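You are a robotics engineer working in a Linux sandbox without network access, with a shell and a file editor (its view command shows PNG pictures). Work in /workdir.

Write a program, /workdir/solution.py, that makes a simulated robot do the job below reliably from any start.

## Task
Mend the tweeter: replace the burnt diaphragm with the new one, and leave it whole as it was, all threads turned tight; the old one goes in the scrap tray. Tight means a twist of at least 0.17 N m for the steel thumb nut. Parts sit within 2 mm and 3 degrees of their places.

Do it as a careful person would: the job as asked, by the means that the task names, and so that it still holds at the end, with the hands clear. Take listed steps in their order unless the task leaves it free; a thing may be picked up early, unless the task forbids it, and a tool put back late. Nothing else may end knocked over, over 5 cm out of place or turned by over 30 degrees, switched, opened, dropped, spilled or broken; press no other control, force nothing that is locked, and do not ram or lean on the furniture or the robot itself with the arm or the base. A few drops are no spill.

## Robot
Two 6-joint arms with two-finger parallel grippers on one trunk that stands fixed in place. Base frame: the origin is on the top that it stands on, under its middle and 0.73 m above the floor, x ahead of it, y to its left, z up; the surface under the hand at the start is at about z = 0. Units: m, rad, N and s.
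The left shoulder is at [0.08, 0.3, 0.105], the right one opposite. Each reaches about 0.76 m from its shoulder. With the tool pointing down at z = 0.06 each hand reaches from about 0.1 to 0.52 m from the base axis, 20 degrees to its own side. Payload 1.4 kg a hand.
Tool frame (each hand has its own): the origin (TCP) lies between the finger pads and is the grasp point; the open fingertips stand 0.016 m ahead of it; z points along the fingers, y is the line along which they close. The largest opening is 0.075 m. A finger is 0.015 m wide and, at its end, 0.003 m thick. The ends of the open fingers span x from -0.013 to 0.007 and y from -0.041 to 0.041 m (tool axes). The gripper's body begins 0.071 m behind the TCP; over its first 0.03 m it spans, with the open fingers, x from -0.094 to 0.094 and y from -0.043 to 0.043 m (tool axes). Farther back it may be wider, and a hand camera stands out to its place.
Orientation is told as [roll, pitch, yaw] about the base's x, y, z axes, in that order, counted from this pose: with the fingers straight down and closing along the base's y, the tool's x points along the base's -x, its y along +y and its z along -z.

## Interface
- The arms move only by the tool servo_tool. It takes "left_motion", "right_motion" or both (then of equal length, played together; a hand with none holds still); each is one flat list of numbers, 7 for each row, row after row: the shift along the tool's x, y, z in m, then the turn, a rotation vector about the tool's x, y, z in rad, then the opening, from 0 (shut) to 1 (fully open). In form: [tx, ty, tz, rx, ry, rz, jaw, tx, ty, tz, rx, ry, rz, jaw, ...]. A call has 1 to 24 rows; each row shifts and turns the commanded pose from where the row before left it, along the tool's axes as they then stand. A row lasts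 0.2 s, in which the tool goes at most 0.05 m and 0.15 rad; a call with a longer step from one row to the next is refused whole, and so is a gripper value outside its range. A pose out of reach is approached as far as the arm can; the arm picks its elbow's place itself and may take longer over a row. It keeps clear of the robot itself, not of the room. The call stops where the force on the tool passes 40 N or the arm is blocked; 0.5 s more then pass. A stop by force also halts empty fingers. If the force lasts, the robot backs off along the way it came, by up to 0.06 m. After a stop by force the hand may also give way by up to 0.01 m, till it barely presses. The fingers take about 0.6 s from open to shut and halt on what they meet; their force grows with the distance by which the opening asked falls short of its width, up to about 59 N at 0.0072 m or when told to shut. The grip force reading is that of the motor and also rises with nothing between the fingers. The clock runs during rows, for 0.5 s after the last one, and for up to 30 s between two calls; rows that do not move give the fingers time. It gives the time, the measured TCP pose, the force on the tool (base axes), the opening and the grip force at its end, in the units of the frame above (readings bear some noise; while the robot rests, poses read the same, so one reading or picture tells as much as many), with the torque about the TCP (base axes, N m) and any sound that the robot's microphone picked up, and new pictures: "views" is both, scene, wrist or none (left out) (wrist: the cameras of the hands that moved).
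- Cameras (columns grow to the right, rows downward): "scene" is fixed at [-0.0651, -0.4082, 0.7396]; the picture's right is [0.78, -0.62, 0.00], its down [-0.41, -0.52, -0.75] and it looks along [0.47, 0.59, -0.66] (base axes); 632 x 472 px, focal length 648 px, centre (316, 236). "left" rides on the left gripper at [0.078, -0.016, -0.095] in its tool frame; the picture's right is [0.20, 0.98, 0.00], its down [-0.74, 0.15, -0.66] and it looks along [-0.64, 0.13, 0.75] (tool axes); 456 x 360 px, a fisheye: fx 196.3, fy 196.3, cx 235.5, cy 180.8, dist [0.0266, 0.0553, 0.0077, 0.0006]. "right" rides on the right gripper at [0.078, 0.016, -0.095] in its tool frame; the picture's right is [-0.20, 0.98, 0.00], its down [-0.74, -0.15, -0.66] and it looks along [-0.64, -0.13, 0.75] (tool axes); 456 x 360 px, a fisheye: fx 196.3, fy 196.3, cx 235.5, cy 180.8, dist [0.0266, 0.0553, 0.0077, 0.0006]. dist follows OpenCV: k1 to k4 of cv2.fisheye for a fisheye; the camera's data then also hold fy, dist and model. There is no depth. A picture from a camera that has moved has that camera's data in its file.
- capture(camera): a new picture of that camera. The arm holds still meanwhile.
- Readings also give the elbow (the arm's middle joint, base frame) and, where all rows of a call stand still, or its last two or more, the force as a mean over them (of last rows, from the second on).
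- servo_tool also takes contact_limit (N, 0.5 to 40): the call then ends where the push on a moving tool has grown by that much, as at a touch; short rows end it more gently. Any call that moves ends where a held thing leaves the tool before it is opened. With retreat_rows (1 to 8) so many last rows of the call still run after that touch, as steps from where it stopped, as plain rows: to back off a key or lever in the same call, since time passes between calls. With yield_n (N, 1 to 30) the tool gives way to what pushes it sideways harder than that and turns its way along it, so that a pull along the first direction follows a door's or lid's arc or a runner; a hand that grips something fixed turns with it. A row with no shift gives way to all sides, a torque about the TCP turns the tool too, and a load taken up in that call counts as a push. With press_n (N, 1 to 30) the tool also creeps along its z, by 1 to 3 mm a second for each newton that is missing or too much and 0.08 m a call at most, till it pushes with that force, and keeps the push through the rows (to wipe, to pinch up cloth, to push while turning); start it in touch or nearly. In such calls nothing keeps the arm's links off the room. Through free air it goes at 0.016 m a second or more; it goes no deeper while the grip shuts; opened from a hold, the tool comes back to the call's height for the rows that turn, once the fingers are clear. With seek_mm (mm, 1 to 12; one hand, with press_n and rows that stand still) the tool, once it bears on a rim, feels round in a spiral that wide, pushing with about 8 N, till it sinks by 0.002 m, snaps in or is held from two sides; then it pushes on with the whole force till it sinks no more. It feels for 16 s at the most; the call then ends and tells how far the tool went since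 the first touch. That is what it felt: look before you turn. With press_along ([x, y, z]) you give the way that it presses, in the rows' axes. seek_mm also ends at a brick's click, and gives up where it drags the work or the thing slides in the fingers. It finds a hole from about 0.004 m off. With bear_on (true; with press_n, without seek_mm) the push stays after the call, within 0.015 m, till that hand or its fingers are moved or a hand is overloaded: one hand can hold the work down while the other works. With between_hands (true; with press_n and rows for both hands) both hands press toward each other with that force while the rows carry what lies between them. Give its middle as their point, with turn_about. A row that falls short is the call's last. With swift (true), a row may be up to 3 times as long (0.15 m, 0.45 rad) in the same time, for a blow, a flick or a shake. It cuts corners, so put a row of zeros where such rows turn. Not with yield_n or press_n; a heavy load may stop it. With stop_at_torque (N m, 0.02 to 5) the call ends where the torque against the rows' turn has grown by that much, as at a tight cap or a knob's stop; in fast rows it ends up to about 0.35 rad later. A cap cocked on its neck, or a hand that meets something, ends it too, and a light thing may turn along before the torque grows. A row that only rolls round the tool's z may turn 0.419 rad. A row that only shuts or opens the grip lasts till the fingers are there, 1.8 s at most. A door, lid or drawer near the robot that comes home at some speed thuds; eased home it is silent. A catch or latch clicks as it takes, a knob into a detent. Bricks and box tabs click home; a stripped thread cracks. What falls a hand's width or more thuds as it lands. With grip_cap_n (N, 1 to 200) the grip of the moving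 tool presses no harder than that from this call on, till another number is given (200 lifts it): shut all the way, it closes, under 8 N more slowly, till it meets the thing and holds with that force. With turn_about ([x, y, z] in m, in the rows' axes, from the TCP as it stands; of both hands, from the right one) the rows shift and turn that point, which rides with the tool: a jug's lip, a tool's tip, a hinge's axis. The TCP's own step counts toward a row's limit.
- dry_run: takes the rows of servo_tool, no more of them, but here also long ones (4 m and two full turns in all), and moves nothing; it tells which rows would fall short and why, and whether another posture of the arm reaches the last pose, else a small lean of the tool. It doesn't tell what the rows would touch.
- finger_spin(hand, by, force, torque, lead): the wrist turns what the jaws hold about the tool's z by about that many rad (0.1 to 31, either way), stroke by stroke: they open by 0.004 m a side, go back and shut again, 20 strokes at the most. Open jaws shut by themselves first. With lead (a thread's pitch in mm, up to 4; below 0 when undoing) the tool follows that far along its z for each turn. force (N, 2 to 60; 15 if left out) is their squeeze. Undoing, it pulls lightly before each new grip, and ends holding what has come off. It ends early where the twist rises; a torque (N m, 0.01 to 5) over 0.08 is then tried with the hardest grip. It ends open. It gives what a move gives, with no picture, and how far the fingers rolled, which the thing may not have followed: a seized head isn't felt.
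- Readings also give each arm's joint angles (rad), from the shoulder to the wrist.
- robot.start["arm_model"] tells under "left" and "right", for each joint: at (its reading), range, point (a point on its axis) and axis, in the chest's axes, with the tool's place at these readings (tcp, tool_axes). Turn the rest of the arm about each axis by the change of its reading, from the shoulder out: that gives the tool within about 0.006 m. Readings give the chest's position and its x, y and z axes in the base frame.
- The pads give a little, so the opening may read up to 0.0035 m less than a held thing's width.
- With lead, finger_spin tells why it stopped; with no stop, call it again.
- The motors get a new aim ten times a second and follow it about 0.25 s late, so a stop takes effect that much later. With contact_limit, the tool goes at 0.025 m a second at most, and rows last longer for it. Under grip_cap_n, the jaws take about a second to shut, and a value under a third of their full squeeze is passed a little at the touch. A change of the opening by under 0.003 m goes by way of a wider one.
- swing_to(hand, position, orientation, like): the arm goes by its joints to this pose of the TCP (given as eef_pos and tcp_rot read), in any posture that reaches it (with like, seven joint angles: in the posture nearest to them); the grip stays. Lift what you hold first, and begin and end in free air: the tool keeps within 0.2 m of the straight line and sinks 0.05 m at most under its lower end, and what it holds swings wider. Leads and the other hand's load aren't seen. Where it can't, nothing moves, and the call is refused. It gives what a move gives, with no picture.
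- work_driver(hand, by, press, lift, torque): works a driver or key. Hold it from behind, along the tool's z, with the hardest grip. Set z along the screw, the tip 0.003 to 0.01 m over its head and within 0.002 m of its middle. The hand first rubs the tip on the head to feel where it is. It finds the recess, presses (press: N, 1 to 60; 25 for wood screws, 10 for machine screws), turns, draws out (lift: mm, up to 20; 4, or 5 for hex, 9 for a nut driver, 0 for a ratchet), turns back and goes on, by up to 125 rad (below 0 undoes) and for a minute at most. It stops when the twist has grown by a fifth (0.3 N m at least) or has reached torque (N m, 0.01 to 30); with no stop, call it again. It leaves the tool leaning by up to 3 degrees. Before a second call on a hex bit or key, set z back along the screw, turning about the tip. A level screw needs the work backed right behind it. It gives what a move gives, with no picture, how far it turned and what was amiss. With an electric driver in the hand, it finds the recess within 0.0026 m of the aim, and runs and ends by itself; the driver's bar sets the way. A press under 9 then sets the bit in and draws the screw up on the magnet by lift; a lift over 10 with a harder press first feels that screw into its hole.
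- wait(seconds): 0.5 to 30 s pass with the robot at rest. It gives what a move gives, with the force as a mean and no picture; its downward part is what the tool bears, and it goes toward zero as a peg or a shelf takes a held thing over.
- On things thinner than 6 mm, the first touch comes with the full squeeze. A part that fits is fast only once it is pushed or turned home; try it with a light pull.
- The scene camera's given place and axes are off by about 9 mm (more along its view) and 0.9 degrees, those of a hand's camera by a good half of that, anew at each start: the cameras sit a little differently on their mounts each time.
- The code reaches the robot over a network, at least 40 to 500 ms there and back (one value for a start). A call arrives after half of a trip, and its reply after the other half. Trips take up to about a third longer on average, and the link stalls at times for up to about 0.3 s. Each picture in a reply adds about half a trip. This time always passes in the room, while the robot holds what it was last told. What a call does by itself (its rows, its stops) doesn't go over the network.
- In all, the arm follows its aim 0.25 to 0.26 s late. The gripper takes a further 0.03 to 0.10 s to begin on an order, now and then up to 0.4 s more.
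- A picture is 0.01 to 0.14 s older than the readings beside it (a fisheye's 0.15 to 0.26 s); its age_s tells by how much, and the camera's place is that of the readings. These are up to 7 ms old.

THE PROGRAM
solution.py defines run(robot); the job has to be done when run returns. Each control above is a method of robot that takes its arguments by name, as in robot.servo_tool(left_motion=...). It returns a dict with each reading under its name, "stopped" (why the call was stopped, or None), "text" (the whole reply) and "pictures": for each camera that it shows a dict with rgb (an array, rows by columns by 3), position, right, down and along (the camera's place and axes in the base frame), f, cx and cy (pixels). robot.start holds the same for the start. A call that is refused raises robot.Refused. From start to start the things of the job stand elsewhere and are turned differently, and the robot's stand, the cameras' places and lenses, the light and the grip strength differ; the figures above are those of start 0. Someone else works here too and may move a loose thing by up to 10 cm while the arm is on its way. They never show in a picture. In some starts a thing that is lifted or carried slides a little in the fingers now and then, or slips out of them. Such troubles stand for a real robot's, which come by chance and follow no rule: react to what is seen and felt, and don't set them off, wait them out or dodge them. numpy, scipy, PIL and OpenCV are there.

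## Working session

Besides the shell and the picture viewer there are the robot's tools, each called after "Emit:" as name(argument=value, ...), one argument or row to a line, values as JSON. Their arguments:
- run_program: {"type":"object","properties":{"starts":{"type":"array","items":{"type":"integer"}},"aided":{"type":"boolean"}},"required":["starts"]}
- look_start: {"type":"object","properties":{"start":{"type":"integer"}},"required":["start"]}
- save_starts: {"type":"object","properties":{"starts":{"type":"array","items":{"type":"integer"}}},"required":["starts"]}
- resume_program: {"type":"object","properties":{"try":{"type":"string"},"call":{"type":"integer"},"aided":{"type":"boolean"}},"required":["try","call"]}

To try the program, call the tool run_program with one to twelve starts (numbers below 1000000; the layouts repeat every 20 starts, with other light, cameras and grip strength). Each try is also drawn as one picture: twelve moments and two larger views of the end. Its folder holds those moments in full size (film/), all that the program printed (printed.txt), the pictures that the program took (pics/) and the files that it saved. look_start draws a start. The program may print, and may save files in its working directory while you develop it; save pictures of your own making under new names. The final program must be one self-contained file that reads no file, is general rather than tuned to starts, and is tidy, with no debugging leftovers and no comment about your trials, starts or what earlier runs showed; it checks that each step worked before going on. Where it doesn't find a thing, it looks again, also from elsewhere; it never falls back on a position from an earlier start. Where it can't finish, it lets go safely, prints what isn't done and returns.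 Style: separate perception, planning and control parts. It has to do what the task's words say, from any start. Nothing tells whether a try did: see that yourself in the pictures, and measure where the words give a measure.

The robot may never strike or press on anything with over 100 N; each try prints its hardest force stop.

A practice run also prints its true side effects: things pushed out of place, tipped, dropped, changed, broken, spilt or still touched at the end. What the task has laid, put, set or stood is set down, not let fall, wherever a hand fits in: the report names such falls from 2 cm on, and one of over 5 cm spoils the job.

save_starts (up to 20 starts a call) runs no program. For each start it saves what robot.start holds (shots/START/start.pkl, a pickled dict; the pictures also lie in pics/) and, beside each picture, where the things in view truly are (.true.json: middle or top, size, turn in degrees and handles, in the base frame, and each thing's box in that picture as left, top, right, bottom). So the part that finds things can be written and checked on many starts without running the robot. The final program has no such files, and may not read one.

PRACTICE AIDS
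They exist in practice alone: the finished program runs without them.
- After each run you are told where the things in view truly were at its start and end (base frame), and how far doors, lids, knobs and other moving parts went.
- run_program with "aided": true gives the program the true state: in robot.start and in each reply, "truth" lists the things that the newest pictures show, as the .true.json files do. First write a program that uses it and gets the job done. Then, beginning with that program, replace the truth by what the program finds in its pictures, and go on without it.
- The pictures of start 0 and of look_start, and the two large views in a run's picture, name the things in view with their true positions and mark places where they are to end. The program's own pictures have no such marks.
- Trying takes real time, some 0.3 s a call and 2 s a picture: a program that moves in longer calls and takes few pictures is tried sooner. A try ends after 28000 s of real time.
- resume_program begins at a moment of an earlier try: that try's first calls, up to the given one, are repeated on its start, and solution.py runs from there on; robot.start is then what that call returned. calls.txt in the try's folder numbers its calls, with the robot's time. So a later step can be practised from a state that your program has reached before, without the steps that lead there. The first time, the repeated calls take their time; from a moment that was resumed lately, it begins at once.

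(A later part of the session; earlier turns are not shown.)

```bash
cd /workdir && sed -n 1,340p src/c_*.py
```

```text
# ---------------------------------------------------------------------------------------------
# Perception
# ---------------------------------------------------------------------------------------------

class View:
    """A picture of the hand's camera, with the camera's place in the tool and in the world."""

    def __init__(self, picture, opening, mount):
        self.rgb = picture["rgb"].astype(np.float32)
        self.focal, self.lens = picture["f"], picture["dist"]
        self.centre = np.array([picture["cx"], picture["cy"]])
        self.read = camera_pose(picture)
        self.pose, self.mount = self.read, mount
        self.opening, self.hand = opening, fingers(opening) + [PALM]
        red, green, blue = np.moveaxis(self.rgb, 2, 0)
        self.grey = (red + green + blue) / 3
        tint = (blue - red) / (blue + red + 10)
        self.board = tint / (np.median(tint[tint > 0.1]) if (tint > 0.1).any() else 0.2)
        # For each colour: an image for placing edges, and one that is near 1 on that colour.
        self.cues = {"dark": (red - blue, 1 - self.board),
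                     "red": (red - green, (red - green) / (red + green + 10) / 0.38),
                     "yellow": (green - blue, (green - blue) / (green + blue + 10) / 0.55)}

    @property
    def eye(self):
        return self.pose[:3, 3]

    @property
    def tool(self):
        return self.pose @ inverse(self.mount)

    def bend(self, angle):
        return angle * np.polyval(np.r_[self.lens[::-1], 1], angle * angle)

    def pixels(self, points):
        """Pixels of points that are told in the camera's frame."""
        radius = np.hypot(points[..., 0], points[..., 1]) + 1e-12
        scale = self.focal * self.bend(np.arctan2(radius, points[..., 2])) / radius
        return points[..., :2] * scale[..., None] + self.centre

    def project(self, points):
        return self.pixels(carry(inverse(self.pose), points))

    def rays(self, pixels):
        offset = (pixels - self.centre) / self.focal
        radius = norm(offset, -1)[..., None] + 1e-12
        table = np.linspace(0, 1.5, 3000)
        angle = np.interp(radius, self.bend(table), table)
        return np.concatenate([offset * np.sin(angle) / radius, np.cos(angle)], -1)

    def on_level(self, pixels, level):
        """The points at this height that the pixels show."""
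        rays = self.rays(pixels) @ self.pose[:3, :3].T
        return self.eye + rays * (level - self.eye[2]) / np.minimum(rays[..., 2:], -1e-3)

    def sample(self, image, pixels):
        return ndimage.map_coordinates(image, [pixels[..., 1], pixels[..., 0]], order=1,
                                       mode="nearest")

    def clear(self, pixels):
        """Which pixels lie in the picture and do not show the hand."""
        size = np.array(self.grey.shape[::-1])
        inside = (pixels > 3).all(-1) & (pixels < size - 4).all(-1)
        inside &= norm(pixels - self.centre, -1) < size[0] / 2
        rays = self.rays(pixels) @ self.mount[:3, :3].T
        return inside & ~np.any([part.crossed(self.mount[:3, 3], rays) for part in self.hand], 0)

    def plan(self, plane, half, cell):
        """A grid on a plane, as points in the world and as pixels."""
        x, y = (np.arange(-round(size / cell), round(size / cell) + 1) * cell for size in half)
        x, y = np.meshgrid(x, y, indexing="ij")
        points = carry(plane, np.stack([x, y, np.zeros_like(x)], -1))
        return points, self.project(points)

    def edges(self, rim, cue, window):
        """Seeks the edge of a colour across a rim: which rows show it, where, and the normals."""
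        pixels = self.project(rim[:, :3])
        along = self.project(rim[:, :3] + 1e-4 * rim[:, 6:]) - pixels
        outward = self.project(rim[:, :3] + 1e-4 * rim[:, 3:6]) - pixels
        normals = np.c_[along[:, 1], -along[:, 0]] / (norm(along, 1)[:, None] + 1e-12)
        normals *= np.sign((normals * outward).sum(1))[:, None]
        steps = np.arange(-window - 3, window + 3.01, 0.5)
        lines = pixels[:, None] + normals[:, None] * steps[:, None]
        fall = -2 * ndimage.gaussian_filter1d(self.sample(cue[0], lines), 1.6, axis=1, order=1)
        share = self.sample(cue[1], lines)
        score = np.where((np.roll(share, 5, 1) > 0.6) & (np.roll(share, -5, 1) < 0.5), fall, 0)
        rows, best = np.arange(len(rim)), score[:, 6:-6].argmax(1) + 6
        before, peak, after = (fall[rows, best + step] for step in (-1, 0, 1))
        fine = np.clip(0.5 * (before - after) / (before - 2 * peak + after - 1e-9), -1, 1)
        found = pixels + normals * (steps[best] + 0.5 * fine - 0.13)[:, None]
        shown = (score[rows, best] > 3) & (peak >= before) & (peak >= after)
        shown &= self.clear(pixels) & self.clear(found)
        return shown, found[shown], normals[shown]

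    def outline(self, thing, others):
        """The rim points of a thing that form its outline here and that no other thing hides."""
        rim = placed(thing.pose, thing.kind.outline)
        beside = rim[:, :3] + 0.0004 * rim[:, 3:6]
        free = self.clear(self.project(beside))
        free &= ~thing.crossed(self.eye, beside, solids=thing.kind.coloured)
        for other in others:
            free &= ~other.crossed(self.eye, beside)
        return thing.kind.outline[free]


def camera_pose(picture):
    return frame(picture["position"], np.c_[picture["right"], picture["down"], picture["along"]])


def robust_step(residuals, state, prior, information, noise, window):
    """One robust Gauss-Newton step. Gives the new state and its information."""
    first = residuals(state)
    slopes = np.array([residuals(state + 1e-6 * unit) - first for unit in np.eye(len(state))]).T
    slopes, start = slopes * 1e6, state
    for tolerance in np.array([3, 3, 1, 1, 1, 1]) * max(window / 5, 0.4):
        error = first + slopes @ (state - start)
        weights = 1 / noise ** 2 / (1 + (error / (tolerance * np.where(noise < 0.5, 2.5, 1))) ** 2)
        total = information + slopes.T @ (slopes * weights[:, None])
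        state = state - np.linalg.solve(
            total, information @ (state - prior) + slopes.T @ (weights * error))
    return state, total


def find_fingertips(view):
    """The fingertips that stand out against the board: points in the tool, and their pixels."""
    points, pixels = [], []
    to_camera = inverse(view.mount)
    lengths, widths = np.arange(-32, 22, 0.25), np.arange(-26, 26, 0.25)
    for side in (1, -1):
        tip = (FINGERTIP + (0, view.opening / 2, 0)) * (1, side, 1)
        expected = view.pixels(carry(to_camera, tip))
        ahead = expected - view.pixels(carry(to_camera, tip + (0, side * 0.001, -0.015)))
        ahead /= norm(ahead)
        across = np.array([-ahead[1], ahead[0]])
        patch = expected + lengths[:, None, None] * ahead + widths[:, None] * across
        labels = ndimage.label(view.sample(view.board, patch) < 0.5)[0]
        if not labels[0].any():
            continue
        finger = labels == np.bincount(labels[0][labels[0] > 0]).argmax()
        end, width = np.flatnonzero(finger.any(1))[-1], finger.sum(1) * 0.25
        if not (50 <= end <= len(lengths) - 12 and 2.5 < width[end - 16] < 10
                and 6 < width[end - 48] < 17):
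            continue
        warmth = view.sample(view.cues["dark"][0], patch)
        middle = int(np.flatnonzero(finger[end - 8]).mean())
        beyond = warmth[end + 8:end + 12, max(middle - 8, 0):middle + 8]
        level = (np.median(beyond) + np.median(warmth[end - 48][finger[end - 48]])) / 2
        labels = ndimage.label(warmth > level)[0]
        finger = labels == labels[end - 16, int(np.flatnonzero(finger[end - 16]).mean())]
        end = np.flatnonzero(finger.any(1))[-1]
        if 12 < end <= len(lengths) - 4:
            middle = np.nonzero(finger[end - 12:end - 5])[1].mean()
            points.append(tip)
            pixels.append(expected + lengths[end] * ahead + (widths[0] + 0.25 * middle) * across)
    return np.reshape(points, (-1, 3)), np.reshape(pixels, (-1, 2))


class Calibration:
    """Tells where the tool truly is. A Kalman filter learns the arm's errors from the pictures.

    The world is tied to the board as it is first seen. The state holds the joints' offsets, their
    sag, the base's shift and tilt, the camera's mounting, the tweeter's place, and the joints'
    play, which is new in every picture.
    """

    OFFSETS, SAG, SHIFT, TILT = slice(0, 6), slice(6, 9), slice(9, 12), slice(12, 14)
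    MOUNT, TWEETER, PLAY = slice(14, 20), slice(20, 22), slice(22, 28)
    SPREAD = np.r_[0.06, 0.02, 0.02, 0.06, 0.04, 0.04, 0.01, 0.02, 0.02, 0.03, 0.03, 0.015,
                   0.01, 0.02, [0.006] * 3, [0.01] * 3, 0.02, 0.02, [0.0015] * 3, [0.002] * 3]

    def __init__(self, start):
        self.linkage = Linkage(start, "left")
        self.told_mount = inverse(self.linkage.tool) @ camera_pose(start["pictures"]["left"])
        self.reset()

    def reset(self):
        self.state = np.zeros(len(self.SPREAD))
        self.state[self.SAG] = 0.015, 0.04, 0.01
        self.covariance = np.diag(self.SPREAD ** 2)

    def levers(self, joints):
        tool, points, axes = self.linkage.chain(joints)
        moments = np.cross(UP, (points[5] + tool[:3, 3]) / 2 - points[1:4])
        return (moments * axes[1:4]).sum(1) - (0.4, 0.27, 0.04)

    def twist(self, state, levers):
        return state[self.OFFSETS] + state[self.PLAY] + np.r_[0, state[self.SAG] * levers, 0, 0]

    def base(self, state):
        return frame(state[self.SHIFT], turn(np.r_[state[self.TILT], 0]))

    def mount(self, state=None):
        return nudged(self.told_mount, (self.state if state is None else state)[self.MOUNT])

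    def tool(self, joints, state=None, levers=None):
        """The true pose of the tool at these joint readings."""
        state = self.state if state is None else state
        levers = self.levers(joints) if levers is None else levers
        return self.base(state) @ self.linkage.chain(joints + self.twist(state, levers))[0]

    def joints(self, target, near):
        """The readings that bring the tool to a pose or near it, and their room to the limits."""
        target, joints = inverse(self.base(self.state)) @ target, near
        for _ in range(2):
            twist = self.twist(self.state, self.levers(joints))
            low = self.linkage.limits[:, 0] + np.maximum(twist, 0) + 0.03
            high = self.linkage.limits[:, 1] + np.minimum(twist, 0) - 0.03
            true, miss = self.linkage.solve(target, joints + twist, low, high)
            joints = true - twist
        return joints, np.minimum(true - low, high - true).min() - miss

    def forget(self, part):
        self.covariance[part], self.covariance[:, part] = 0, 0
        self.covariance[part, part] = np.diag(self.SPREAD[part] ** 2)

    def absorb(self, view, near, board, tweeter, others, windows, tips=False, cue=None):
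        """Learns from a picture and gives it its true pose. Tells the share of edges that agree.

        `tweeter` lists the magnet and what is fixed on it, `others` the things that hide edges.
        """
        joints = self.linkage.solve(view.read @ inverse(self.told_mount), near)[0]
        levers = self.levers(joints)
        self.forget(self.PLAY)
        self.state = np.r_[self.state[:self.PLAY.start], np.zeros(6)]
        self.covariance[self.TWEETER, self.TWEETER] += np.eye(2) * 0.00005 ** 2
        prior, state, information = self.state, self.state, np.linalg.inv(self.covariance)
        tip_points, tip_pixels = find_fingertips(view) if tips else (np.zeros((0, 3)), 0)
        edge = placed(board, BOARD_RIM) * np.r_[1, 1, 1, -1, -1, -1, 1, 1, 1]

        def camera(x):
            return self.tool(joints, x, levers) @ self.mount(x)

        def residuals(x):
            points = rim[:, :3] + np.outer(rides, np.r_[(x - prior)[self.TWEETER], 0])
            across = ((view.pixels(carry(inverse(camera(x)), points)) - found) * normals).sum(1)
            at_tips = view.pixels(carry(inverse(self.mount(x)), tip_points)) - tip_pixels
            return np.r_[across, at_tips.ravel()]

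        for window in windows:
            view.pose, view.mount = camera(state), self.mount(state)
            free = view.clear(view.project(edge[:, :3]))
            for thing in tweeter + others:
                free &= ~thing.crossed(view.eye, edge[:, :3])
            rim = np.vstack([edge[free]] + [
                placed(thing.pose, view.outline(thing, [t for t in tweeter + others if t != thing]))
                for thing in tweeter])
            sought = rides = np.arange(len(rim)) >= free.sum()
            moved = rim.copy()
            moved[rides, :2] += (state - prior)[self.TWEETER]
            shown, found, normals = view.edges(moved, cue or view.cues["dark"], window)
            rim, rides = rim[shown], rides[shown]
            noise = np.r_[np.full(len(rim), 0.6), np.full(2 * len(tip_points), 0.4)]
            state, total = robust_step(residuals, state, prior, information, noise, window)
        self.state, self.covariance = state, np.linalg.inv(total)
        view.pose, view.mount = camera(state), self.mount(state)
        error = np.abs(residuals(state))
        agree = error[:len(rim)] < 1
        view.board_support = (agree & ~rides).sum(), (~sought).sum()
        view.tweeter_support = (agree & rides).sum(), sought.sum()
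        view.tips_seen = (error[len(rim):].reshape(-1, 2).max(1, initial=0) < 1.5).sum()
        return (state - prior)[self.TWEETER]


def board_cue(view):
    """A cue whose only edge is the outer one of the largest blue patch."""
    blue = ndimage.binary_opening(ndimage.gaussian_filter(view.board, 1) > 0.5, iterations=2)
    labels = ndimage.label(blue)[0]
    if not labels.any():
        return None
    patch = ndimage.binary_fill_holes(labels == np.bincount(labels[labels > 0]).argmax())
    return -50.0 * patch, 1.0 - patch


def find_board(view, cue):
    """A rough pose of the board, from its patch as it lies on the table."""
    points, pixels = view.plan(upright(*view.eye[:2], BOARD_TOP), (0.75, 0.75), 0.008)
    patch = points[(view.sample(cue[1], pixels) < 0.5) & view.clear(pixels)]
    if len(patch) < 1000:
        return None
    centre, size, angle = cv2.minAreaRect(patch[:, :2].astype(np.float32))
    yaw = np.radians(angle) + (np.pi / 2 if size[0] > size[1] else 0)
    return upright(*centre, BOARD_TOP, wrap(yaw, np.pi))


def disc(radius, cell, inner=-1.0):
    steps = np.arange(-int(radius / cell), int(radius / cell) + 1) * cell
    distance = np.hypot(steps[:, None], steps)
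    return ((distance <= radius) & (distance > inner)).astype(np.float32)


def colour_patches(view, kind, board, others, level=BOARD_TOP):
    """Places at a level where a thing of this colour and size seems to stand, the likeliest first."""
    cell, height = 0.003, kind.height / 2
    points, pixels = view.plan(shifted(board, UP * (level + height - BOARD_TOP)), BOARD_HALF + 0.09,
                               cell)
    if kind is NUT:
        colour, seen = standout(view, pixels, board, others)
        bare, colour, seen = colour < 0.3, colour > 0.5, seen > 0
    else:
        seen = view.clear(pixels)
        for other in others:
            seen &= ~other.crossed(view.eye, points)
        bare = view.sample(view.board, pixels) > 0.5
        colour = view.sample(view.cues[kind.colour][1], pixels) > 0.65
    if kind.colour == "dark":
        seen &= beyond_board(board, view.on_level(pixels, BOARD_TOP)) < -0.004
        for name in ("red", "yellow"):
            colour &= view.sample(view.cues[name][1], pixels) < 0.6

    def share(mask, kernel):
        return cv2.filter2D((mask & seen).astype(np.float32), -1, kernel / kernel.sum())

    inner, outer = disc(kind.radius, cell), disc(kind.radius * 1.9, cell, kind.radius * 1.4)
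    score = share(colour, inner) - share(bare, inner) - share(colour, outer)
    peaks = (score == ndimage.maximum_filter(score, int(kind.radius / cell) * 2)) & (score > 0.3)
    return points[peaks][np.argsort(-score[peaks])][:6] - UP * height


def ring_samples(image, radius, cell, count):
    """For each cell of a grid, the values on a circle round it, with the circle's last."""
    shifts = [radius / cell * heading(angle) for angle in np.arange(count) * 2 * np.pi / count]
    return np.stack([cv2.warpAffine(image, np.float32([[1, 0, -x], [0, 1, -y]]), image.shape[::-1],
                                    borderMode=cv2.BORDER_REPLICATE) for x, y, _ in shifts], -1)


def ring_contrast(image, radius, cell, count):
    return (ring_samples(image, radius + 0.0009, cell, count)
            - ring_samples(image, radius - 0.0009, cell, count))


def nut_response(shade, cell):
    """High in the middle of an even disc of the nut's size that has a dark bore."""
    core = cv2.GaussianBlur(shade, (0, 0), 0.0009 / cell)
    around = np.sort(ring_samples(core, 0.0052, cell, 12), -1)
    bore = np.clip(around[..., 1] - core, 0, 0.35)
    bore += 0.3 * np.clip(ring_contrast(shade, 0.0025, cell, 12), -0.1, 0.5).mean(-1)
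    rim = np.minimum(np.abs(ring_contrast(shade, 0.0123, cell, 24)), 0.3).mean(-1)
    inner = np.minimum(np.abs(ring_contrast(shade, 0.008, cell, 24)), 0.3).mean(-1)
```

```bash
cd /workdir && sed -n 341,700p src/c_*.py
```

```text
    return bore + 1.5 * (rim - inner)


def hole_response(shade, cell):
    """High in the middle of a stud hole in an even surface, whatever shows through the hole."""
    edge = np.minimum(np.abs(ring_contrast(shade, 0.0028, cell, 16)), 0.35).mean(-1)
    outside = np.minimum(np.abs(ring_contrast(shade, 0.0055, cell, 16)), 0.35).mean(-1)
    return 2 * (edge - outside)


def find_mark(view, plane, reach, response):
    """The best answer to a filter on a plane, within reach of its origin: pixel and score."""
    cell = 0.0004 if reach < 0.02 else 0.0007
    points, pixels = view.plan(plane, (reach + 0.014,) * 2, cell)
    score = response(np.log(view.sample(view.grey, pixels) + 8).astype(np.float32), cell)
    score = cv2.GaussianBlur(score, (0, 0), 0.8)
    allowed = (norm(points - plane[:3, 3], -1) < reach) & view.clear(pixels)
    row, column = np.unravel_index(np.where(allowed, score, -9).argmax(), score.shape)
    if not allowed[row, column]:
        return None, 0.0
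    near = np.s_[row - 2:row + 3, column - 2:column + 3]
    weights = np.maximum(score[near] - 0.9 * score[row, column], 0)[..., None] + 1e-12
    return (pixels[near] * weights).sum((0, 1)) / weights.sum(), score[row, column]


def find_marks(view, thing, reach):
    """A nut's bore or the cover's holes on the camera's side: points of the thing and pixels."""
    points, response, least = [], None, 0.0
    if thing.kind is NUT:
        points, response, least = [UP * NUT.height], nut_response, 0.2
    elif thing.kind is COVER and not (thing.carrier and thing.foot[2] < BOARD_TOP + 0.05):
        toward = carry(inverse(thing.pose), view.eye)[:2]
        points = [place + UP * COVER_TOP for place in STUD_PLACES
                  if place[:2] @ toward > -0.3 * norm(place) * norm(toward)]
        response, least = hole_response, 0.35
    marks = []
    for point in points:
        pixel, score = find_mark(view, thing.pose @ frame(point), reach, response)
        if score > least:
            marks.append((point, pixel))
    return marks


def beyond_board(board, points):
    """How far points lie outside the board's edge; below zero they lie over it."""
    over = np.abs(carry(inverse(board), points)[..., :2]) - BOARD_HALF + BOARD_CORNER
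    return norm(np.maximum(over, 0), -1) + np.minimum(over.max(-1), 0) - BOARD_CORNER


def standout(view, pixels, board, others):
    """How much pixels differ from the plain surface behind them, and where that can be told."""
    points = view.on_level(pixels, BOARD_TOP)
    beyond, free = beyond_board(board, points), view.clear(pixels)
    surfaces = []
    for other in sorted(others, key=lambda thing: (thing.kind is TRAY, -thing.middle[2])):
        covered = other.crossed(view.eye, points)
        if other.kind in (COVER, TRAY):
            surfaces.append(ndimage.binary_erosion(covered, iterations=2, border_value=1) & free)
        free &= ~ndimage.binary_dilation(covered)
    surfaces += [free & (beyond < -0.002), free & (beyond > 0.012) & (beyond < 0.12)]
    red, green, blue = (np.log(view.sample(view.rgb[..., i], pixels) + 8) for i in range(3))
    hue, shade = np.stack([red - blue, green - (red + blue) / 2], -1), (red + green + blue) / 3
    result = np.zeros(free.shape, np.float32)
    for surface in [surface for surface in surfaces if surface.any()]:
        usual = np.median(hue[surface], axis=0)
        result[surface] = (norm(hue[surface] - usual, -1) / np.clip(norm(usual), 0.3, 0.8)
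                           + np.maximum(shade[surface] - np.median(shade[surface]) - 0.25, 0))
    return np.minimum(result, 1), np.any(surfaces, 0).astype(np.float32)


def steel_look(view, thing, pixels):
    """How much a steel thing would stand out: fully where it mirrors the room, else a little."""
    eye = carry(inverse(thing.pose), view.eye)
    rays = view.rays(pixels) @ view.pose[:3, :3].T @ thing.pose[:3, :3]
    nearest, look = np.full(rays.shape[:-1], np.inf), np.zeros(rays.shape[:-1], np.float32)
    for solid in thing.kind.solids:
        depth, normals = solid.meet(eye, rays)
        mirrored = rays - 2 * (rays * normals).sum(-1, keepdims=True) * normals
        look = np.where(depth < nearest, np.where(mirrored @ thing.pose[2, :3] > 0, 1, 0.4), look)
        nearest = np.minimum(depth, nearest)
    return cv2.GaussianBlur(look.astype(np.float32), (0, 0), 0.8)


def resting(kind, axes, place):
    """The pose in which a thing with these axes rests with its middle over a place."""
    pose = frame(place - axes[:, 2] * kind.height / 2, axes)
    return shifted(pose, UP * (place[2] - carry(pose, kind.points)[:, 2].min()))


def match_nut(view, nut, reach, board, others):
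    """How a nut that rests near its place stands or lies, and the share of it that is borne out.

    Where the picture leaves it open, the nut is taken to rest as it was thought to.
    """
    place = np.r_[nut.middle[:2], nut.points[:, 2].min()]
    scale = view.focal / norm(nut.middle - view.eye)
    size, margin = int(0.021 * scale), int(reach * scale) + 1
    steps = np.arange(-size - margin, size + margin + 1)
    pixels = np.stack(np.meshgrid(steps, steps), -1) + view.project(nut.middle)
    seen, known = standout(view, pixels, board, others)

    def match(tilt, yaw):
        guess = Thing(NUT, resting(NUT, turn(UP * yaw) @ turn((0, tilt, 0)), place))
        look = steel_look(view, guess, pixels[margin:-margin, margin:-margin])
        gain = (cv2.matchTemplate(2 * seen, look, cv2.TM_CCORR)
                - cv2.matchTemplate(known, look * look, cv2.TM_CCORR))
        row, column = np.unravel_index(gain.argmax(), gain.shape)
        found = view.on_level(pixels[row + size, column + size], guess.middle[2])
        favour = 1.04 if abs(np.cos(tilt) - nut.pose[2, 2]) < 0.5 else 1.0
        return (gain.max() * favour, gain.max() / (look * look).sum(), yaw,
                shifted(guess.pose, found - guess.middle))

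    def best(matches):
        return max(matches, key=lambda result: result[0])

    lying = best(match(np.pi / 2, yaw) for yaw in np.arange(12) * np.pi / 6)
    lying = best(match(np.pi / 2, lying[2] + turned) for turned in np.arange(-3, 4) * 0.08)
    own = np.arctan2(-nut.pose[0, 1], nut.pose[1, 1])
    _, share, _, pose = best([match(0.0, own), match(np.pi, own), lying])
    return pose, share


def fit(view, thing, spread, others, windows, marks=(), axes=np.eye(3), pivot=0.0):
    """The thing's pose that fits its outline and marks best, and the share that bears it out.

    `spread` tells how far it may have shifted along and turned about `axes`; it turns about the
    point that lies `pivot` above its foot.
    """
    state, information = np.zeros(6), np.diag(1 / np.square(spread))
    mark_points = np.reshape([point for point, _ in marks], (-1, 3))
    mark_pixels = np.reshape([pixel for _, pixel in marks], (-1, 2))
    middle = thing.pose @ frame(UP * pivot)

    def pose(x):
        return nudged(middle, np.r_[axes @ x[:3], axes @ x[3:]]) @ frame(-UP * pivot)

    def residuals(x):
        across = ((view.project(carry(pose(x), rim[:, :3])) - found) * normals).sum(1)
        return np.r_[across, (view.project(carry(pose(x), mark_points)) - mark_pixels).ravel()]

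    for window in windows:
        outline = view.outline(Thing(thing.kind, pose(state)), others)
        outline = outline[:0] if thing.kind is NUT else outline
        shown, found, normals = view.edges(placed(pose(state), outline),
                                           view.cues.get(thing.kind.colour, view.cues["dark"]), window)
        rim = outline[shown]
        noise = np.r_[np.full(len(rim), 0.6), np.full(2 * len(marks), 0.3)]
        state = robust_step(residuals, state, np.zeros(6), information, noise, window)[0]
    error = np.abs(residuals(state))
    agree, matched = (error[:len(rim)] < 1).sum(), (error[len(rim):].reshape(-1, 2) < 1).all(1).sum()
    view.fit_support = agree, len(outline), matched, len(marks)
    if thing.kind is NUT:
        return pose(state), float(matched)
    return pose(state), (agree + 6 * matched) / max(len(outline), 50 if thing.kind is TRAY else 24)


class Scene:
    """What is known of the board and the things on it, kept up to date from the pictures."""

    def __init__(self, calibration):
        self.calibration = calibration
        self.board = self.magnet = None
        self.things = []
        self.stud_turns = []

    def add(self, kind, pose, carrier=None):
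        self.things.append(Thing(kind, pose, carrier))
        return self.things[-1]

    def seat(self, kind, stud=0):
        """The place of a part in the tweeter."""
        if kind is NUT:
            return self.magnet.pose @ frame(STUD_PLACES[stud] + UP * (PLATE_TOP + COVER_TOP))
        return self.magnet.pose @ frame(UP * (CAP_SEAT if kind is CAP else PLATE_TOP))

    def besides(self, thing):
        return [other for other in [self.magnet] + self.things
                if other is not thing and not other.lost]

    def fixed(self):
        """The bodies that make the tweeter's outline."""
        return [self.magnet] + [thing for thing in self.things
                                if thing.kind is COVER and thing.carrier is self.magnet]

    def ground(self, place):
        """The height of the surface under a place."""
        for thing in self.things:
            local = np.abs(carry(inverse(thing.pose), place)[:2])
            if thing.kind is COVER and norm(local) < COVER.radius:
                return thing.foot[2] + COVER_TOP
            if thing.kind is TRAY and (local < TRAY_HALF).all():
                return BOARD_TOP + TRAY_WALL
        return BOARD_TOP if beyond_board(self.board, place) < 0 else 0.0

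    def observe(self, view, joints, windows=(8, 4, 2.5, 2), tips=False):
        """Gives a picture its true pose, from the edges of the board and the tweeter."""
        fixed = [] if self.magnet.lost else self.fixed()
        loose = [thing for thing in self.besides(None) if thing not in fixed]
        shift = self.calibration.absorb(view, joints, self.board, fixed, loose, windows, tips)
        self.magnet.put(shifted(self.magnet.pose, np.r_[shift, 0]))

    def find_board(self, view, joints):
        """Ties the world to the board. Tells whether the picture shows it."""
        calibration, cue = self.calibration, board_cue(view)
        view.pose = told = calibration.tool(joints) @ calibration.mount()
        board = find_board(view, cue) if cue else None
        if board is None:
            return False
        calibration.absorb(view, joints, board, [], [], (50, 30, 16, 8), cue=cue)
        board = told @ inverse(view.pose) @ board
        board = upright(*board[:2, 3], BOARD_TOP, yaw_of(board))
        calibration.reset()
        calibration.absorb(view, joints, board, [], [], (50, 30, 16, 8), cue=cue)
        calibration.absorb(view, joints, board, [], [], (4, 2.5, 2))
        if not borne_out(view.board_support):
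            calibration.reset()
            return False
        self.board = board
        return True

    def find_tweeter(self, view, joints):
        """Looks for the tweeter, which is closed at first. Tells whether the picture shows it."""
        closed = self.magnet is None or len(self.fixed()) > 1
        yaw = yaw_of(self.board if self.magnet is None else self.magnet.pose)
        loose = [thing for thing in self.things if thing.carrier is not self.magnet]
        for place in colour_patches(view, MAGNET, self.board, loose, BOARD_TOP if closed else -0.005):
            pose = upright(*place[:2], BOARD_TOP, yaw)
            body, cover = Thing(MAGNET, pose), Thing(COVER, shifted(pose, UP * PLATE_TOP))
            before = self.calibration.state, self.calibration.covariance.copy()
            self.calibration.forget(Calibration.TWEETER)
            shift = self.calibration.absorb(view, joints, self.board, [body, cover][:1 + closed],
                                            loose, (22, 14, 8, 4, 2.5, 2))
            if borne_out(view.tweeter_support):
                self.magnet = self.magnet or body
                self.magnet.put(shifted(pose, np.r_[shift, 0]))
                self.magnet.lost = False
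                return True
            self.calibration.state, self.calibration.covariance = before
        return False

    def find_studs(self, view):
        """Refines the tweeter's turn from the bores of the nuts that sit on it."""
        top = PLATE_TOP + COVER_TOP + NUT.height
        if not self.stud_turns:
            pixels = [find_mark(view, self.magnet.pose @ frame(UP * top), 0.055, nut_response)]
        else:
            pixels = [find_mark(view, self.magnet.pose @ frame(place + UP * top), 0.008,
                                nut_response) for place in STUD_PLACES]
        for pixel in [pixel for pixel, score in pixels if score > 0.5]:
            place = view.on_level(pixel, BOARD_TOP + top) - self.magnet.foot
            if abs(norm(place[:2]) - norm(STUD_PLACES[0])) < 0.003:
                known = yaw_of(self.magnet.pose)
                turned = wrap(np.arctan2(place[1], place[0]) - known, STUD_ANGLES[1])
                self.stud_turns.append(known + turned)
        if self.stud_turns:
            self.magnet.put(upright(*self.magnet.foot, np.median(self.stud_turns)))

    def hiders(self, thing):
        """The things that would spoil this one's outline."""
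        return [other for other in self.besides(thing) if thing.kind.colour == "dark"
                or other.points[:, 2].max() > thing.points[:, 2].max() + 0.001
                and other.kind is not MAGNET]

    def locate(self, view, thing, reach=0.008):
        """The pose of a thing that rests within reach of where it is thought to be, or None."""
        if thing.kind is NUT:
            pose, share = match_nut(view, thing, reach, self.board, self.besides(thing))
            if share < 0.5:
                return None
            nut = Thing(NUT, pose)
            return pose if nut.toppled else self.centre(view, nut, 0.004)
        spread = np.r_[2 * reach, 2 * reach, 0.0002, 0.002, 0.002, 0.3]
        windows = [window for window in (30, 16) if window < 1600 * reach] + [10, 5, 2.5, 2]
        others, guesses = self.hiders(thing), [thing]
        if thing.kind is TRAY:
            guesses = [Thing(TRAY, thing.pose @ upright(0, 0, 0, turned))
                       for turned in np.arange(4) * np.pi / 4]
        elif thing.kind is COVER:
            guesses = [Thing(COVER, fit(view, thing, spread, others, windows)[0], thing.carrier)]
            windows = windows[-3:]
        pose, support = max((fit(view, guess, spread, others, windows, find_marks(view, guess, reach))
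                             for guess in guesses), key=lambda result: result[1])
        return pose if support >= 0.55 else None

    def centre(self, view, nut, reach, least=0.2):
        """The pose of an upright nut of known height, from its bore, or None."""
        top = nut.pose @ frame(UP * NUT.height)
        pixel, score = find_mark(view, top, reach, nut_response)
        if score < least:
            return None
        return shifted(nut.pose, view.on_level(pixel, top[2, 3]) - top[:3, 3])

    def search(self, view, thing):
        """Looks for a thing wherever it may have come to rest. Tells whether it was found."""
        kind, known = thing.kind, self.besides(thing)
        if kind is NUT:
            for stud in range(3):
                nut = Thing(NUT, shifted(self.seat(NUT, stud), UP * THREAD_LENGTH / 2))
                if (all(apart(nut.foot, other.foot) > 0.01 for other in known)
                        and self.centre(view, nut, 0.004, 0.45) is not None):
                    thing.put(shifted(nut.pose, UP * THREAD_LENGTH / 2), self.magnet)
                    return True
        levels = [BOARD_TOP] + [other.foot[2] + COVER_TOP for other in known
                                if kind is NUT and other.kind is COVER]
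        for level in levels:
            for place in colour_patches(view, kind, self.board, known, level):
                ground = self.ground(place) if kind is NUT else level
                if abs(ground - level) > 0.015:
                    continue
                pose = self.locate(view, Thing(kind, upright(*place[:2], ground)), 0.015)
                if pose is not None and all(norm(Thing(kind, pose).middle - other.middle) > 0.018
                                            for other in known):
                    thing.put(pose)
                    return True
        return False

    def in_hand(self, view, thing, tool):
        """The pose of a held thing, which may have slid or swung between the pads, or None."""
        spread = np.r_[0.001, 0.0005, 0.003, 0.01, 0.05, 0.02]
        axes = turn(UP * hand_yaw(tool))
        pose, support = fit(view, thing, spread, self.hiders(thing), (10, 5, 2.5, 2),
                            find_marks(view, thing, 0.008), axes, thing.kind.grip[0] + 0.005)
        return pose if support >= 0.5 else None


def borne_out(support):
    agree, sought = support
    return agree >= max(20, 0.5 * sought)
```

```bash
cd /workdir && cat src/d_*.py src/e_*.py
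```

```text
# ---------------------------------------------------------------------------------------------
# Planning
# ---------------------------------------------------------------------------------------------

TIPPING_LEAN = -0.7


def grip_pose(kind, pose, yaw, lean):
    """The tool's pose for holding a thing that has the given pose; `yaw` counts in the world."""
    tips, depth = kind.grip
    hand = hand_pose((0, 0, 0), yaw - yaw_of(pose), lean) @ frame((0.002, 0, -depth))
    return pose @ shifted(hand, UP * (tips - carry(hand, FINGERTIP * (1, 0, 1))[2]))


def head_grip_pose(nut_pose, yaw, lean):
    """The tool's pose for holding a nut by its head with the very fingertips."""
    return hand_pose(carry(nut_pose, UP * 0.0175), yaw, lean) @ frame((0.001, 0, -0.009))


def held_angle(thing):
    """The lean of the hand at which the thing it holds would be upright."""
    return np.arctan2(-thing.local[0, 2], -thing.local[2, 2])


def loose_opening(kind):
    """The opening with which the fingers come and go."""
    return min(kind.width + 0.012, MAX_OPENING)


class Planner:
    """Chooses grips, resting places, lookouts and ways."""

    def __init__(self, scene):
        self.scene, self.calibration = scene, scene.calibration
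        self.linkage = scene.calibration.linkage

    def room(self, hand):
        """How far the joints are from their limits at this pose."""
        start = self.linkage.home.copy()
        start[0] = self.linkage.bearing(hand[:3, 3])
        return self.calibration.joints(hand, start)[1]

    def reachable(self, hand):
        """The pose with the fingers leaning outward as far as the arm needs to get there."""
        axis = np.cross(heading(self.linkage.bearing(hand[:3, 3])), UP)
        for _ in range(12):
            if self.room(hand) > 0.01:
                break
            hand = nudged(hand, np.r_[0, 0, 0, 0.05 * axis])
        return hand

    def yaw(self, hand):
        """The hand's heading, counted so that it runs on evenly over the wrist's range."""
        bearing = self.linkage.bearing(hand[:3, 3])
        return bearing + wrap(hand_yaw(hand) - bearing)

    def obstacles(self, ignoring):
        """Points on the things, on the arm's own stand, and on a fence behind the board."""
        stand = [circle(0.065, z, self.linkage.points[0][:2])[:, :3] for z in (0.05, 0.1, 0.15)]
        fence = [(BOARD_HALF[0] + 0.02 + 0.6 * z, y, z) for z in np.arange(0, 0.25, 0.03)
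                 for y in np.arange(-BOARD_HALF[1], BOARD_HALF[1], 0.03)]
        things = [thing.points for thing in self.scene.besides(ignoring)]
        return np.vstack(stand + things + [carry(self.scene.board, fence)])

    def best(self, choices, costs, opening, ignoring):
        """Of several choices, the one with the most room for hand and joints at the least cost.

        A choice is a tool pose, or several that all have to work; the first of them is given.
        """
        points, solids = self.obstacles(ignoring), fingers(opening) + [PALM, CAMERA]

        def ease(hand):
            higher = points[points[:, 2] > carry(hand, FINGERTIP * (1, 0, 1))[2] - 0.001]
            clearance = min(solid.distance(carry(inverse(hand), higher)).min() for solid in solids)
            swing = abs(self.yaw(hand) - self.linkage.bearing(hand[:3, 3]))
            return 100 * min(clearance, 0.012) - 0.1 * swing

        choices = [np.reshape(hands, (-1, 4, 4)) for hands in choices]
        scores = [min(map(ease, hands)) - cost for hands, cost in zip(choices, costs)]
        best, best_score = None, -np.inf
        for index in np.argsort(scores)[::-1]:
            if scores[index] < best_score:
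                break
            room = min(self.room(shifted(hand, UP * height))
                       for hand in choices[index] for height in (0, 0.03))
            score = scores[index] + 2 * min(room - 0.15, 0)
            if room > 0 and score > best_score:
                best, best_score = choices[index][0], score
        if best is None:
            raise Trouble("its place is out of reach")
        return best

    def yaws(self, pose):
        """Headings of the hand, in steps that include those of the studs."""
        first, step = yaw_of(self.scene.magnet.pose), np.pi / 12
        first += step * np.round((self.linkage.bearing(pose[:3, 3]) - first) / step)
        return first + step * np.arange(-7, 8)

    def grip(self, thing):
        """The tool's pose for taking a thing. The cover is taken so that two holes show."""
        kind, hands, costs = thing.kind, [], []
        if kind is NUT and thing.toppled:
            return self.tipping_grip(thing)
        for rank, lean in enumerate(kind.leans):
            for yaw in self.yaws(thing.pose):
                askew = abs(wrap(yaw - yaw_of(thing.pose), STUD_ANGLES[1])) if kind is COVER else 0
                hands.append(grip_pose(kind, thing.pose, yaw, lean))
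                costs.append(0.2 * rank + askew)
        return self.best(hands, costs, loose_opening(kind), thing)

    def landing(self, thing, place, alike=False):
        """The pose in which a held thing comes to a place; if `alike`, turned by thirds only."""
        in_hand = hand_yaw(thing.carrier.pose) - yaw_of(thing.pose)
        yaws = yaw_of(place) + STUD_ANGLES if alike else self.yaws(place) - in_hand
        hands = [upright(*place[:3, 3], yaw) @ inverse(thing.local) for yaw in yaws]
        return self.best(hands, np.zeros(len(hands)), loose_opening(thing.kind), thing) @ thing.local

    def free_places(self, thing, step):
        """Places on the board within easy reach, and the room that a thing would have at each."""
        scene, kind = self.scene, thing.kind
        x, y = (np.arange(-half, half, step) for half in BOARD_HALF - kind.radius - 0.02)
        places = carry(scene.board, [(a, b, 0) for a in x for b in y])
        stretch = apart(places, self.linkage.points[0])
        places = places[(stretch > 0.2) & (stretch < 0.42)]
        return places, np.min([apart(places, other.middle) - other.kind.radius - kind.radius
                               - (0.015 if other.kind in (NEW, MAGNET) else 0)
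                               for other in scene.besides(thing)], axis=0)

    def parking(self, thing):
        """The pose in which a held thing is set down, near the tweeter and with room round it."""
        if thing.kind is NUT and abs(held_angle(thing)) > 0.7:
            return self.tipping_place(thing)
        places, room = self.free_places(thing, 0.01)
        cost = apart(places, self.scene.magnet.foot) + 10 * np.maximum(0.035 - room, 0)
        return self.landing(thing, upright(*places[cost.argmin()]))

    def tipping_grip(self, nut):
        """The tool's pose for taking a toppled nut, if possible leaning so that it can be turned up."""
        axis, hands, costs = nut.pose[:3, 2], [], []
        on_head = axis[2] < -0.7
        for yaw in self.yaws(nut.pose) if on_head else np.arctan2(axis[1], axis[0]) + (0, np.pi):
            for lean in TIPPING_LEAN + np.arange(9) * 0.15:
                useful = lean < TIPPING_LEAN + 0.2 and (on_head or heading(yaw) @ axis > 0)
                hands.append(head_grip_pose(nut.pose, yaw, lean))
                costs.append(lean - TIPPING_LEAN if useful else 0.6 + 0.5 * abs(lean - 0.2))
        return self.best(hands, costs, loose_opening(NUT), nut)

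    def tipping_place(self, nut):
        """The pose in which a toppled nut is put down: turned up by a quarter where the grip allows
        it, and placed so that the next grip will allow it."""
        angle = held_angle(nut)
        for tilt, most in ((0, 0.8), (np.pi / 2, 0.65), (-np.pi / 2, 0.65), (np.pi, 0.65)):
            lean = np.clip(wrap(angle - tilt), TIPPING_LEAN, most)
            if abs(wrap(angle - tilt - lean)) < 0.4:
                break
        places, room = self.free_places(nut, 0.035)
        choices, costs = [], []
        for place in places[room > min(0.035, room.max() - 0.01)]:
            for turned in (1.45, -1.45, 1.7, -1.7) if tilt else (0, 0.6, -0.6, 1.2, -1.2):
                yaw = self.linkage.bearing(place) + turned
                hand = hand_pose(place, yaw + np.pi * (tilt < 0), lean)
                pose = resting(NUT, (hand @ nut.local)[:3, :3], place)
                following = head_grip_pose(pose, yaw, TIPPING_LEAN if tilt else NUT.leans[0])
                choices.append([pose @ inverse(nut.local), following])
                costs.append(apart(place, nut.foot))
        return self.best(choices, costs, loose_opening(NUT), nut) @ nut.local

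    def into_tray(self, thing, tray):
        """The tool's pose for laying a thing in the tray, leaning as little as the reach allows."""
        floor, hands, costs = shifted(tray.pose, UP * (TRAY_WALL + 0.0015)), [], []
        for lean in np.arange(0.15, 0.9, 0.1):
            for yaw in self.yaws(floor)[3:-3]:
                hands.append(grip_pose(thing.kind, floor, yaw, lean))
                costs.append(lean)
        return self.best(hands, costs, thing.kind.width + 0.012, thing)

    def route(self, start, goal, load):
        """Tool poses that lead up, across over everything, and down to the goal."""
        hanging = FINGER[:4]
        if load:
            hanging = np.vstack([hanging, carry(load.local, load.kind.points)])
        sweep = 0.09 + 0.07 * max(abs(hand_lean(start)), abs(hand_lean(goal))) ** 2
        others = [(thing.foot, thing.kind.radius + sweep, thing.points[:, 2].max())
                  for thing in self.scene.besides(load)]
        turned = self.yaw(goal) - self.yaw(start)
        step = gap(nudged(goal, np.r_[0, 0, 0, 0, 0, -turned]), start)
        count = int(max(norm(step[:3]) / 0.03, (abs(turned) + norm(step[3:])) / 0.14)) + 1
        poses = [nudged(nudged(start, step * share), np.r_[0, 0, 0, 0, 0, turned * share])
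                 for share in np.linspace(0, 1, count + 1)]
        lifts = []
        for pose in poses:
            level = max([BOARD_TOP + COVER.height] + [top for foot, reach, top in others
                                                      if apart(foot, pose[:3, 3]) < reach])
            lifts.append(max(level + 0.012 - carry(pose, hanging)[:, 2].min(), 0))
        lifts = ndimage.maximum_filter1d(lifts, 3)
        return [self.reachable(shifted(pose, UP * lift)) for pose, lift in zip(poses, lifts)] + [goal]

    def stroke_range(self, nut):
        """The headings between which the hand can turn a nut."""
        ends = []
        for way in (-1, 1):
            yaw = self.linkage.bearing(nut.foot)
            while self.room(shifted(grip_pose(NUT, nut.pose, yaw + way * 0.05, NUT.leans[0]),
                                    UP * 0.012)) > 0.03:
                yaw += way * 0.05
            ends.append(yaw)
        return ends

    def overviews(self):
        """Tool poses from which the camera sees the bench in front of the robot."""
        return [hand_pose((0.24, 0.2, 0.19), -0.4, 0.3), hand_pose((0.27, 0.08, 0.19), -0.7, 0.3),
                hand_pose((0.28, 0.26, 0.18), 0.2, 0.25), hand_pose((0.33, -0.02, 0.17), -0.9, 0.45)]

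    def survey(self):
        """Tool poses round the tweeter, varied enough to teach the calibration."""
        stations = (((-0.02, 0.12, 0.135), 0.0), ((-0.02, 0.1, 0.13), 0.9), ((-0.04, 0.2, 0.12), 0.3),
                    ((-0.02, 0.04, 0.125), 0.7), ((-0.02, 0.03, 0.125), -0.7),
                    ((-0.02, 0.05, 0.125), -2.0), ((-0.06, 0.15, 0.085), -1.2))
        return [hand_pose(self.scene.magnet.foot + offset, yaw, 0.1) for offset, yaw in stations]

    def lookouts(self, place):
        """Tool poses for seeking a thing: first round the place where it was, then farther off."""
        bearing = self.linkage.bearing(place)
        near = [hand_pose(np.r_[place[:2], 0.14] - 0.02 * heading(bearing + turned),
                          bearing + turned, 0.25) for turned in (0, 1.3, -1.3)]
        return [hand for hand in near if self.room(hand) > 0] + self.overviews()


# ---------------------------------------------------------------------------------------------
# Control
# ---------------------------------------------------------------------------------------------

class Arm:
    """Moves the left arm. All poses are true ones; the calibration turns them into readings."""

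    def __init__(self, robot, calibration):
        self.robot, self.calibration, self.linkage = robot, calibration, calibration.linkage
        self.load = None
        self.note(robot.start)
        self.command, self.asked = self.read, MAX_OPENING

    def note(self, reply):
        axes = Rotation.from_euler("xyz", reply["left_tcp_rot"]).as_matrix() @ TOOL_DOWN
        self.read = frame(reply["left_eef_pos"], axes)
        told = np.array(reply["left_joint angles"])[self.linkage.used]
        self.joints = self.linkage.solve(self.read, told)[0]
        self.opening, self.grip_force = reply["left_opening"], reply["left_grip_force"]
        self.torque = reply["left_ft_torque"][2]
        self.refresh()

    def refresh(self):
        self.pose = self.calibration.tool(self.joints)

    @property
    def aim(self):
        """Where the tool would be if it followed its command exactly."""
        return self.calibration.tool(self.linkage.solve(self.command, self.joints)[0])

    def holds(self, kind):
        return self.grip_force > 5 and abs(self.opening - kind.width) < 0.005

    def play(self, steps, **options):
        """Plays steps of a pose, or None to stand still, and an opening. Tells why it stopped."""
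        limit = 0.44 if options.get("swift") else 0.149
        joints, command, rows = self.joints, self.command, []
        for pose, opening in steps:
            goal = command
            if pose is not None:
                joints, room = self.calibration.joints(pose, joints)
                if room < -0.008:
                    raise Trouble("the way leads out of the arm's reach")
                goal = self.linkage.chain(joints)[0]
            for following in between(command, goal, 0.049, limit):
                step, command = inverse(command) @ following, following
                rows.append(np.r_[step[:3, 3], turn_vector(step[:3, :3]), opening / MAX_OPENING])
        self.command, self.asked = command, steps[-1][1]
        for first in range(0, len(rows), 24):
            reply = self.robot.servo_tool(left_motion=np.ravel(rows[first:first + 24]).tolist(),
                                          **options)
            self.note(reply)
            if reply["stopped"] or "out of reach" in reply["text"]:
                self.command = self.read
                return reply["stopped"] or "out of reach"
        return None

    def move(self, *poses, pace=0.03, opening=None):
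        """Takes the command through poses; a new opening is taken up after the first of them."""
        steps, start, asked = [], self.aim, self.asked
        for pose in poses:
            steps += [(step, asked) for step in between(start, pose, pace, 0.14)]
            start, asked = pose, opening or asked
        stopped = self.play(steps + [(None, asked)])
        if self.load and not self.holds(self.load.kind):
            raise Trouble("it slipped from the fingers")
        if stopped:
            raise Trouble("the arm was stopped on its way")

    def approach(self, target, pace=0.01):
        """Moves the command by what the tool lacks to the target, which makes up for its sag."""
        self.move(nudged(self.aim, gap(target, self.pose)), pace=pace)

    def descend(self, target, heights):
        """Lowers the tool in steps above a pose, always making up for most of what it is off.

        It never turns back on the way, so the joints' friction keeps its sense.
        """
        above = self.pose[2, 3] - target[2, 3]
        for height in heights:
            off = gap(shifted(target, UP * above), self.pose)
            off[2] = min(off[2] * 0.7, (above - height) / 2) / 0.7
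            self.move(shifted(nudged(self.aim, 0.7 * off), UP * (height - above)), pace=0.006)
            above = height

    def settle(self, target, tolerance=0.001):
        """Brings the tool itself, not only its command, to the target."""
        for _ in range(3):
            error = gap(target, self.pose)
            if norm(error[:2]) < tolerance and abs(error[2]) < 0.0012 and norm(error[3:]) < 0.015:
                break
            self.approach(target)

    def set_fingers(self, opening):
        self.play([(None, opening)] * 2)

    def picture(self):
        picture = self.robot.capture(camera="left")["pictures"]["left"]
        return View(picture, self.opening, self.calibration.mount())

    def stow_other_arm(self):
        """Draws the idle right hand back and aside."""
        self.robot.servo_tool(right_motion=[0.03, -0.012, -0.008, 0, 0, 0, 1] * 4)
```

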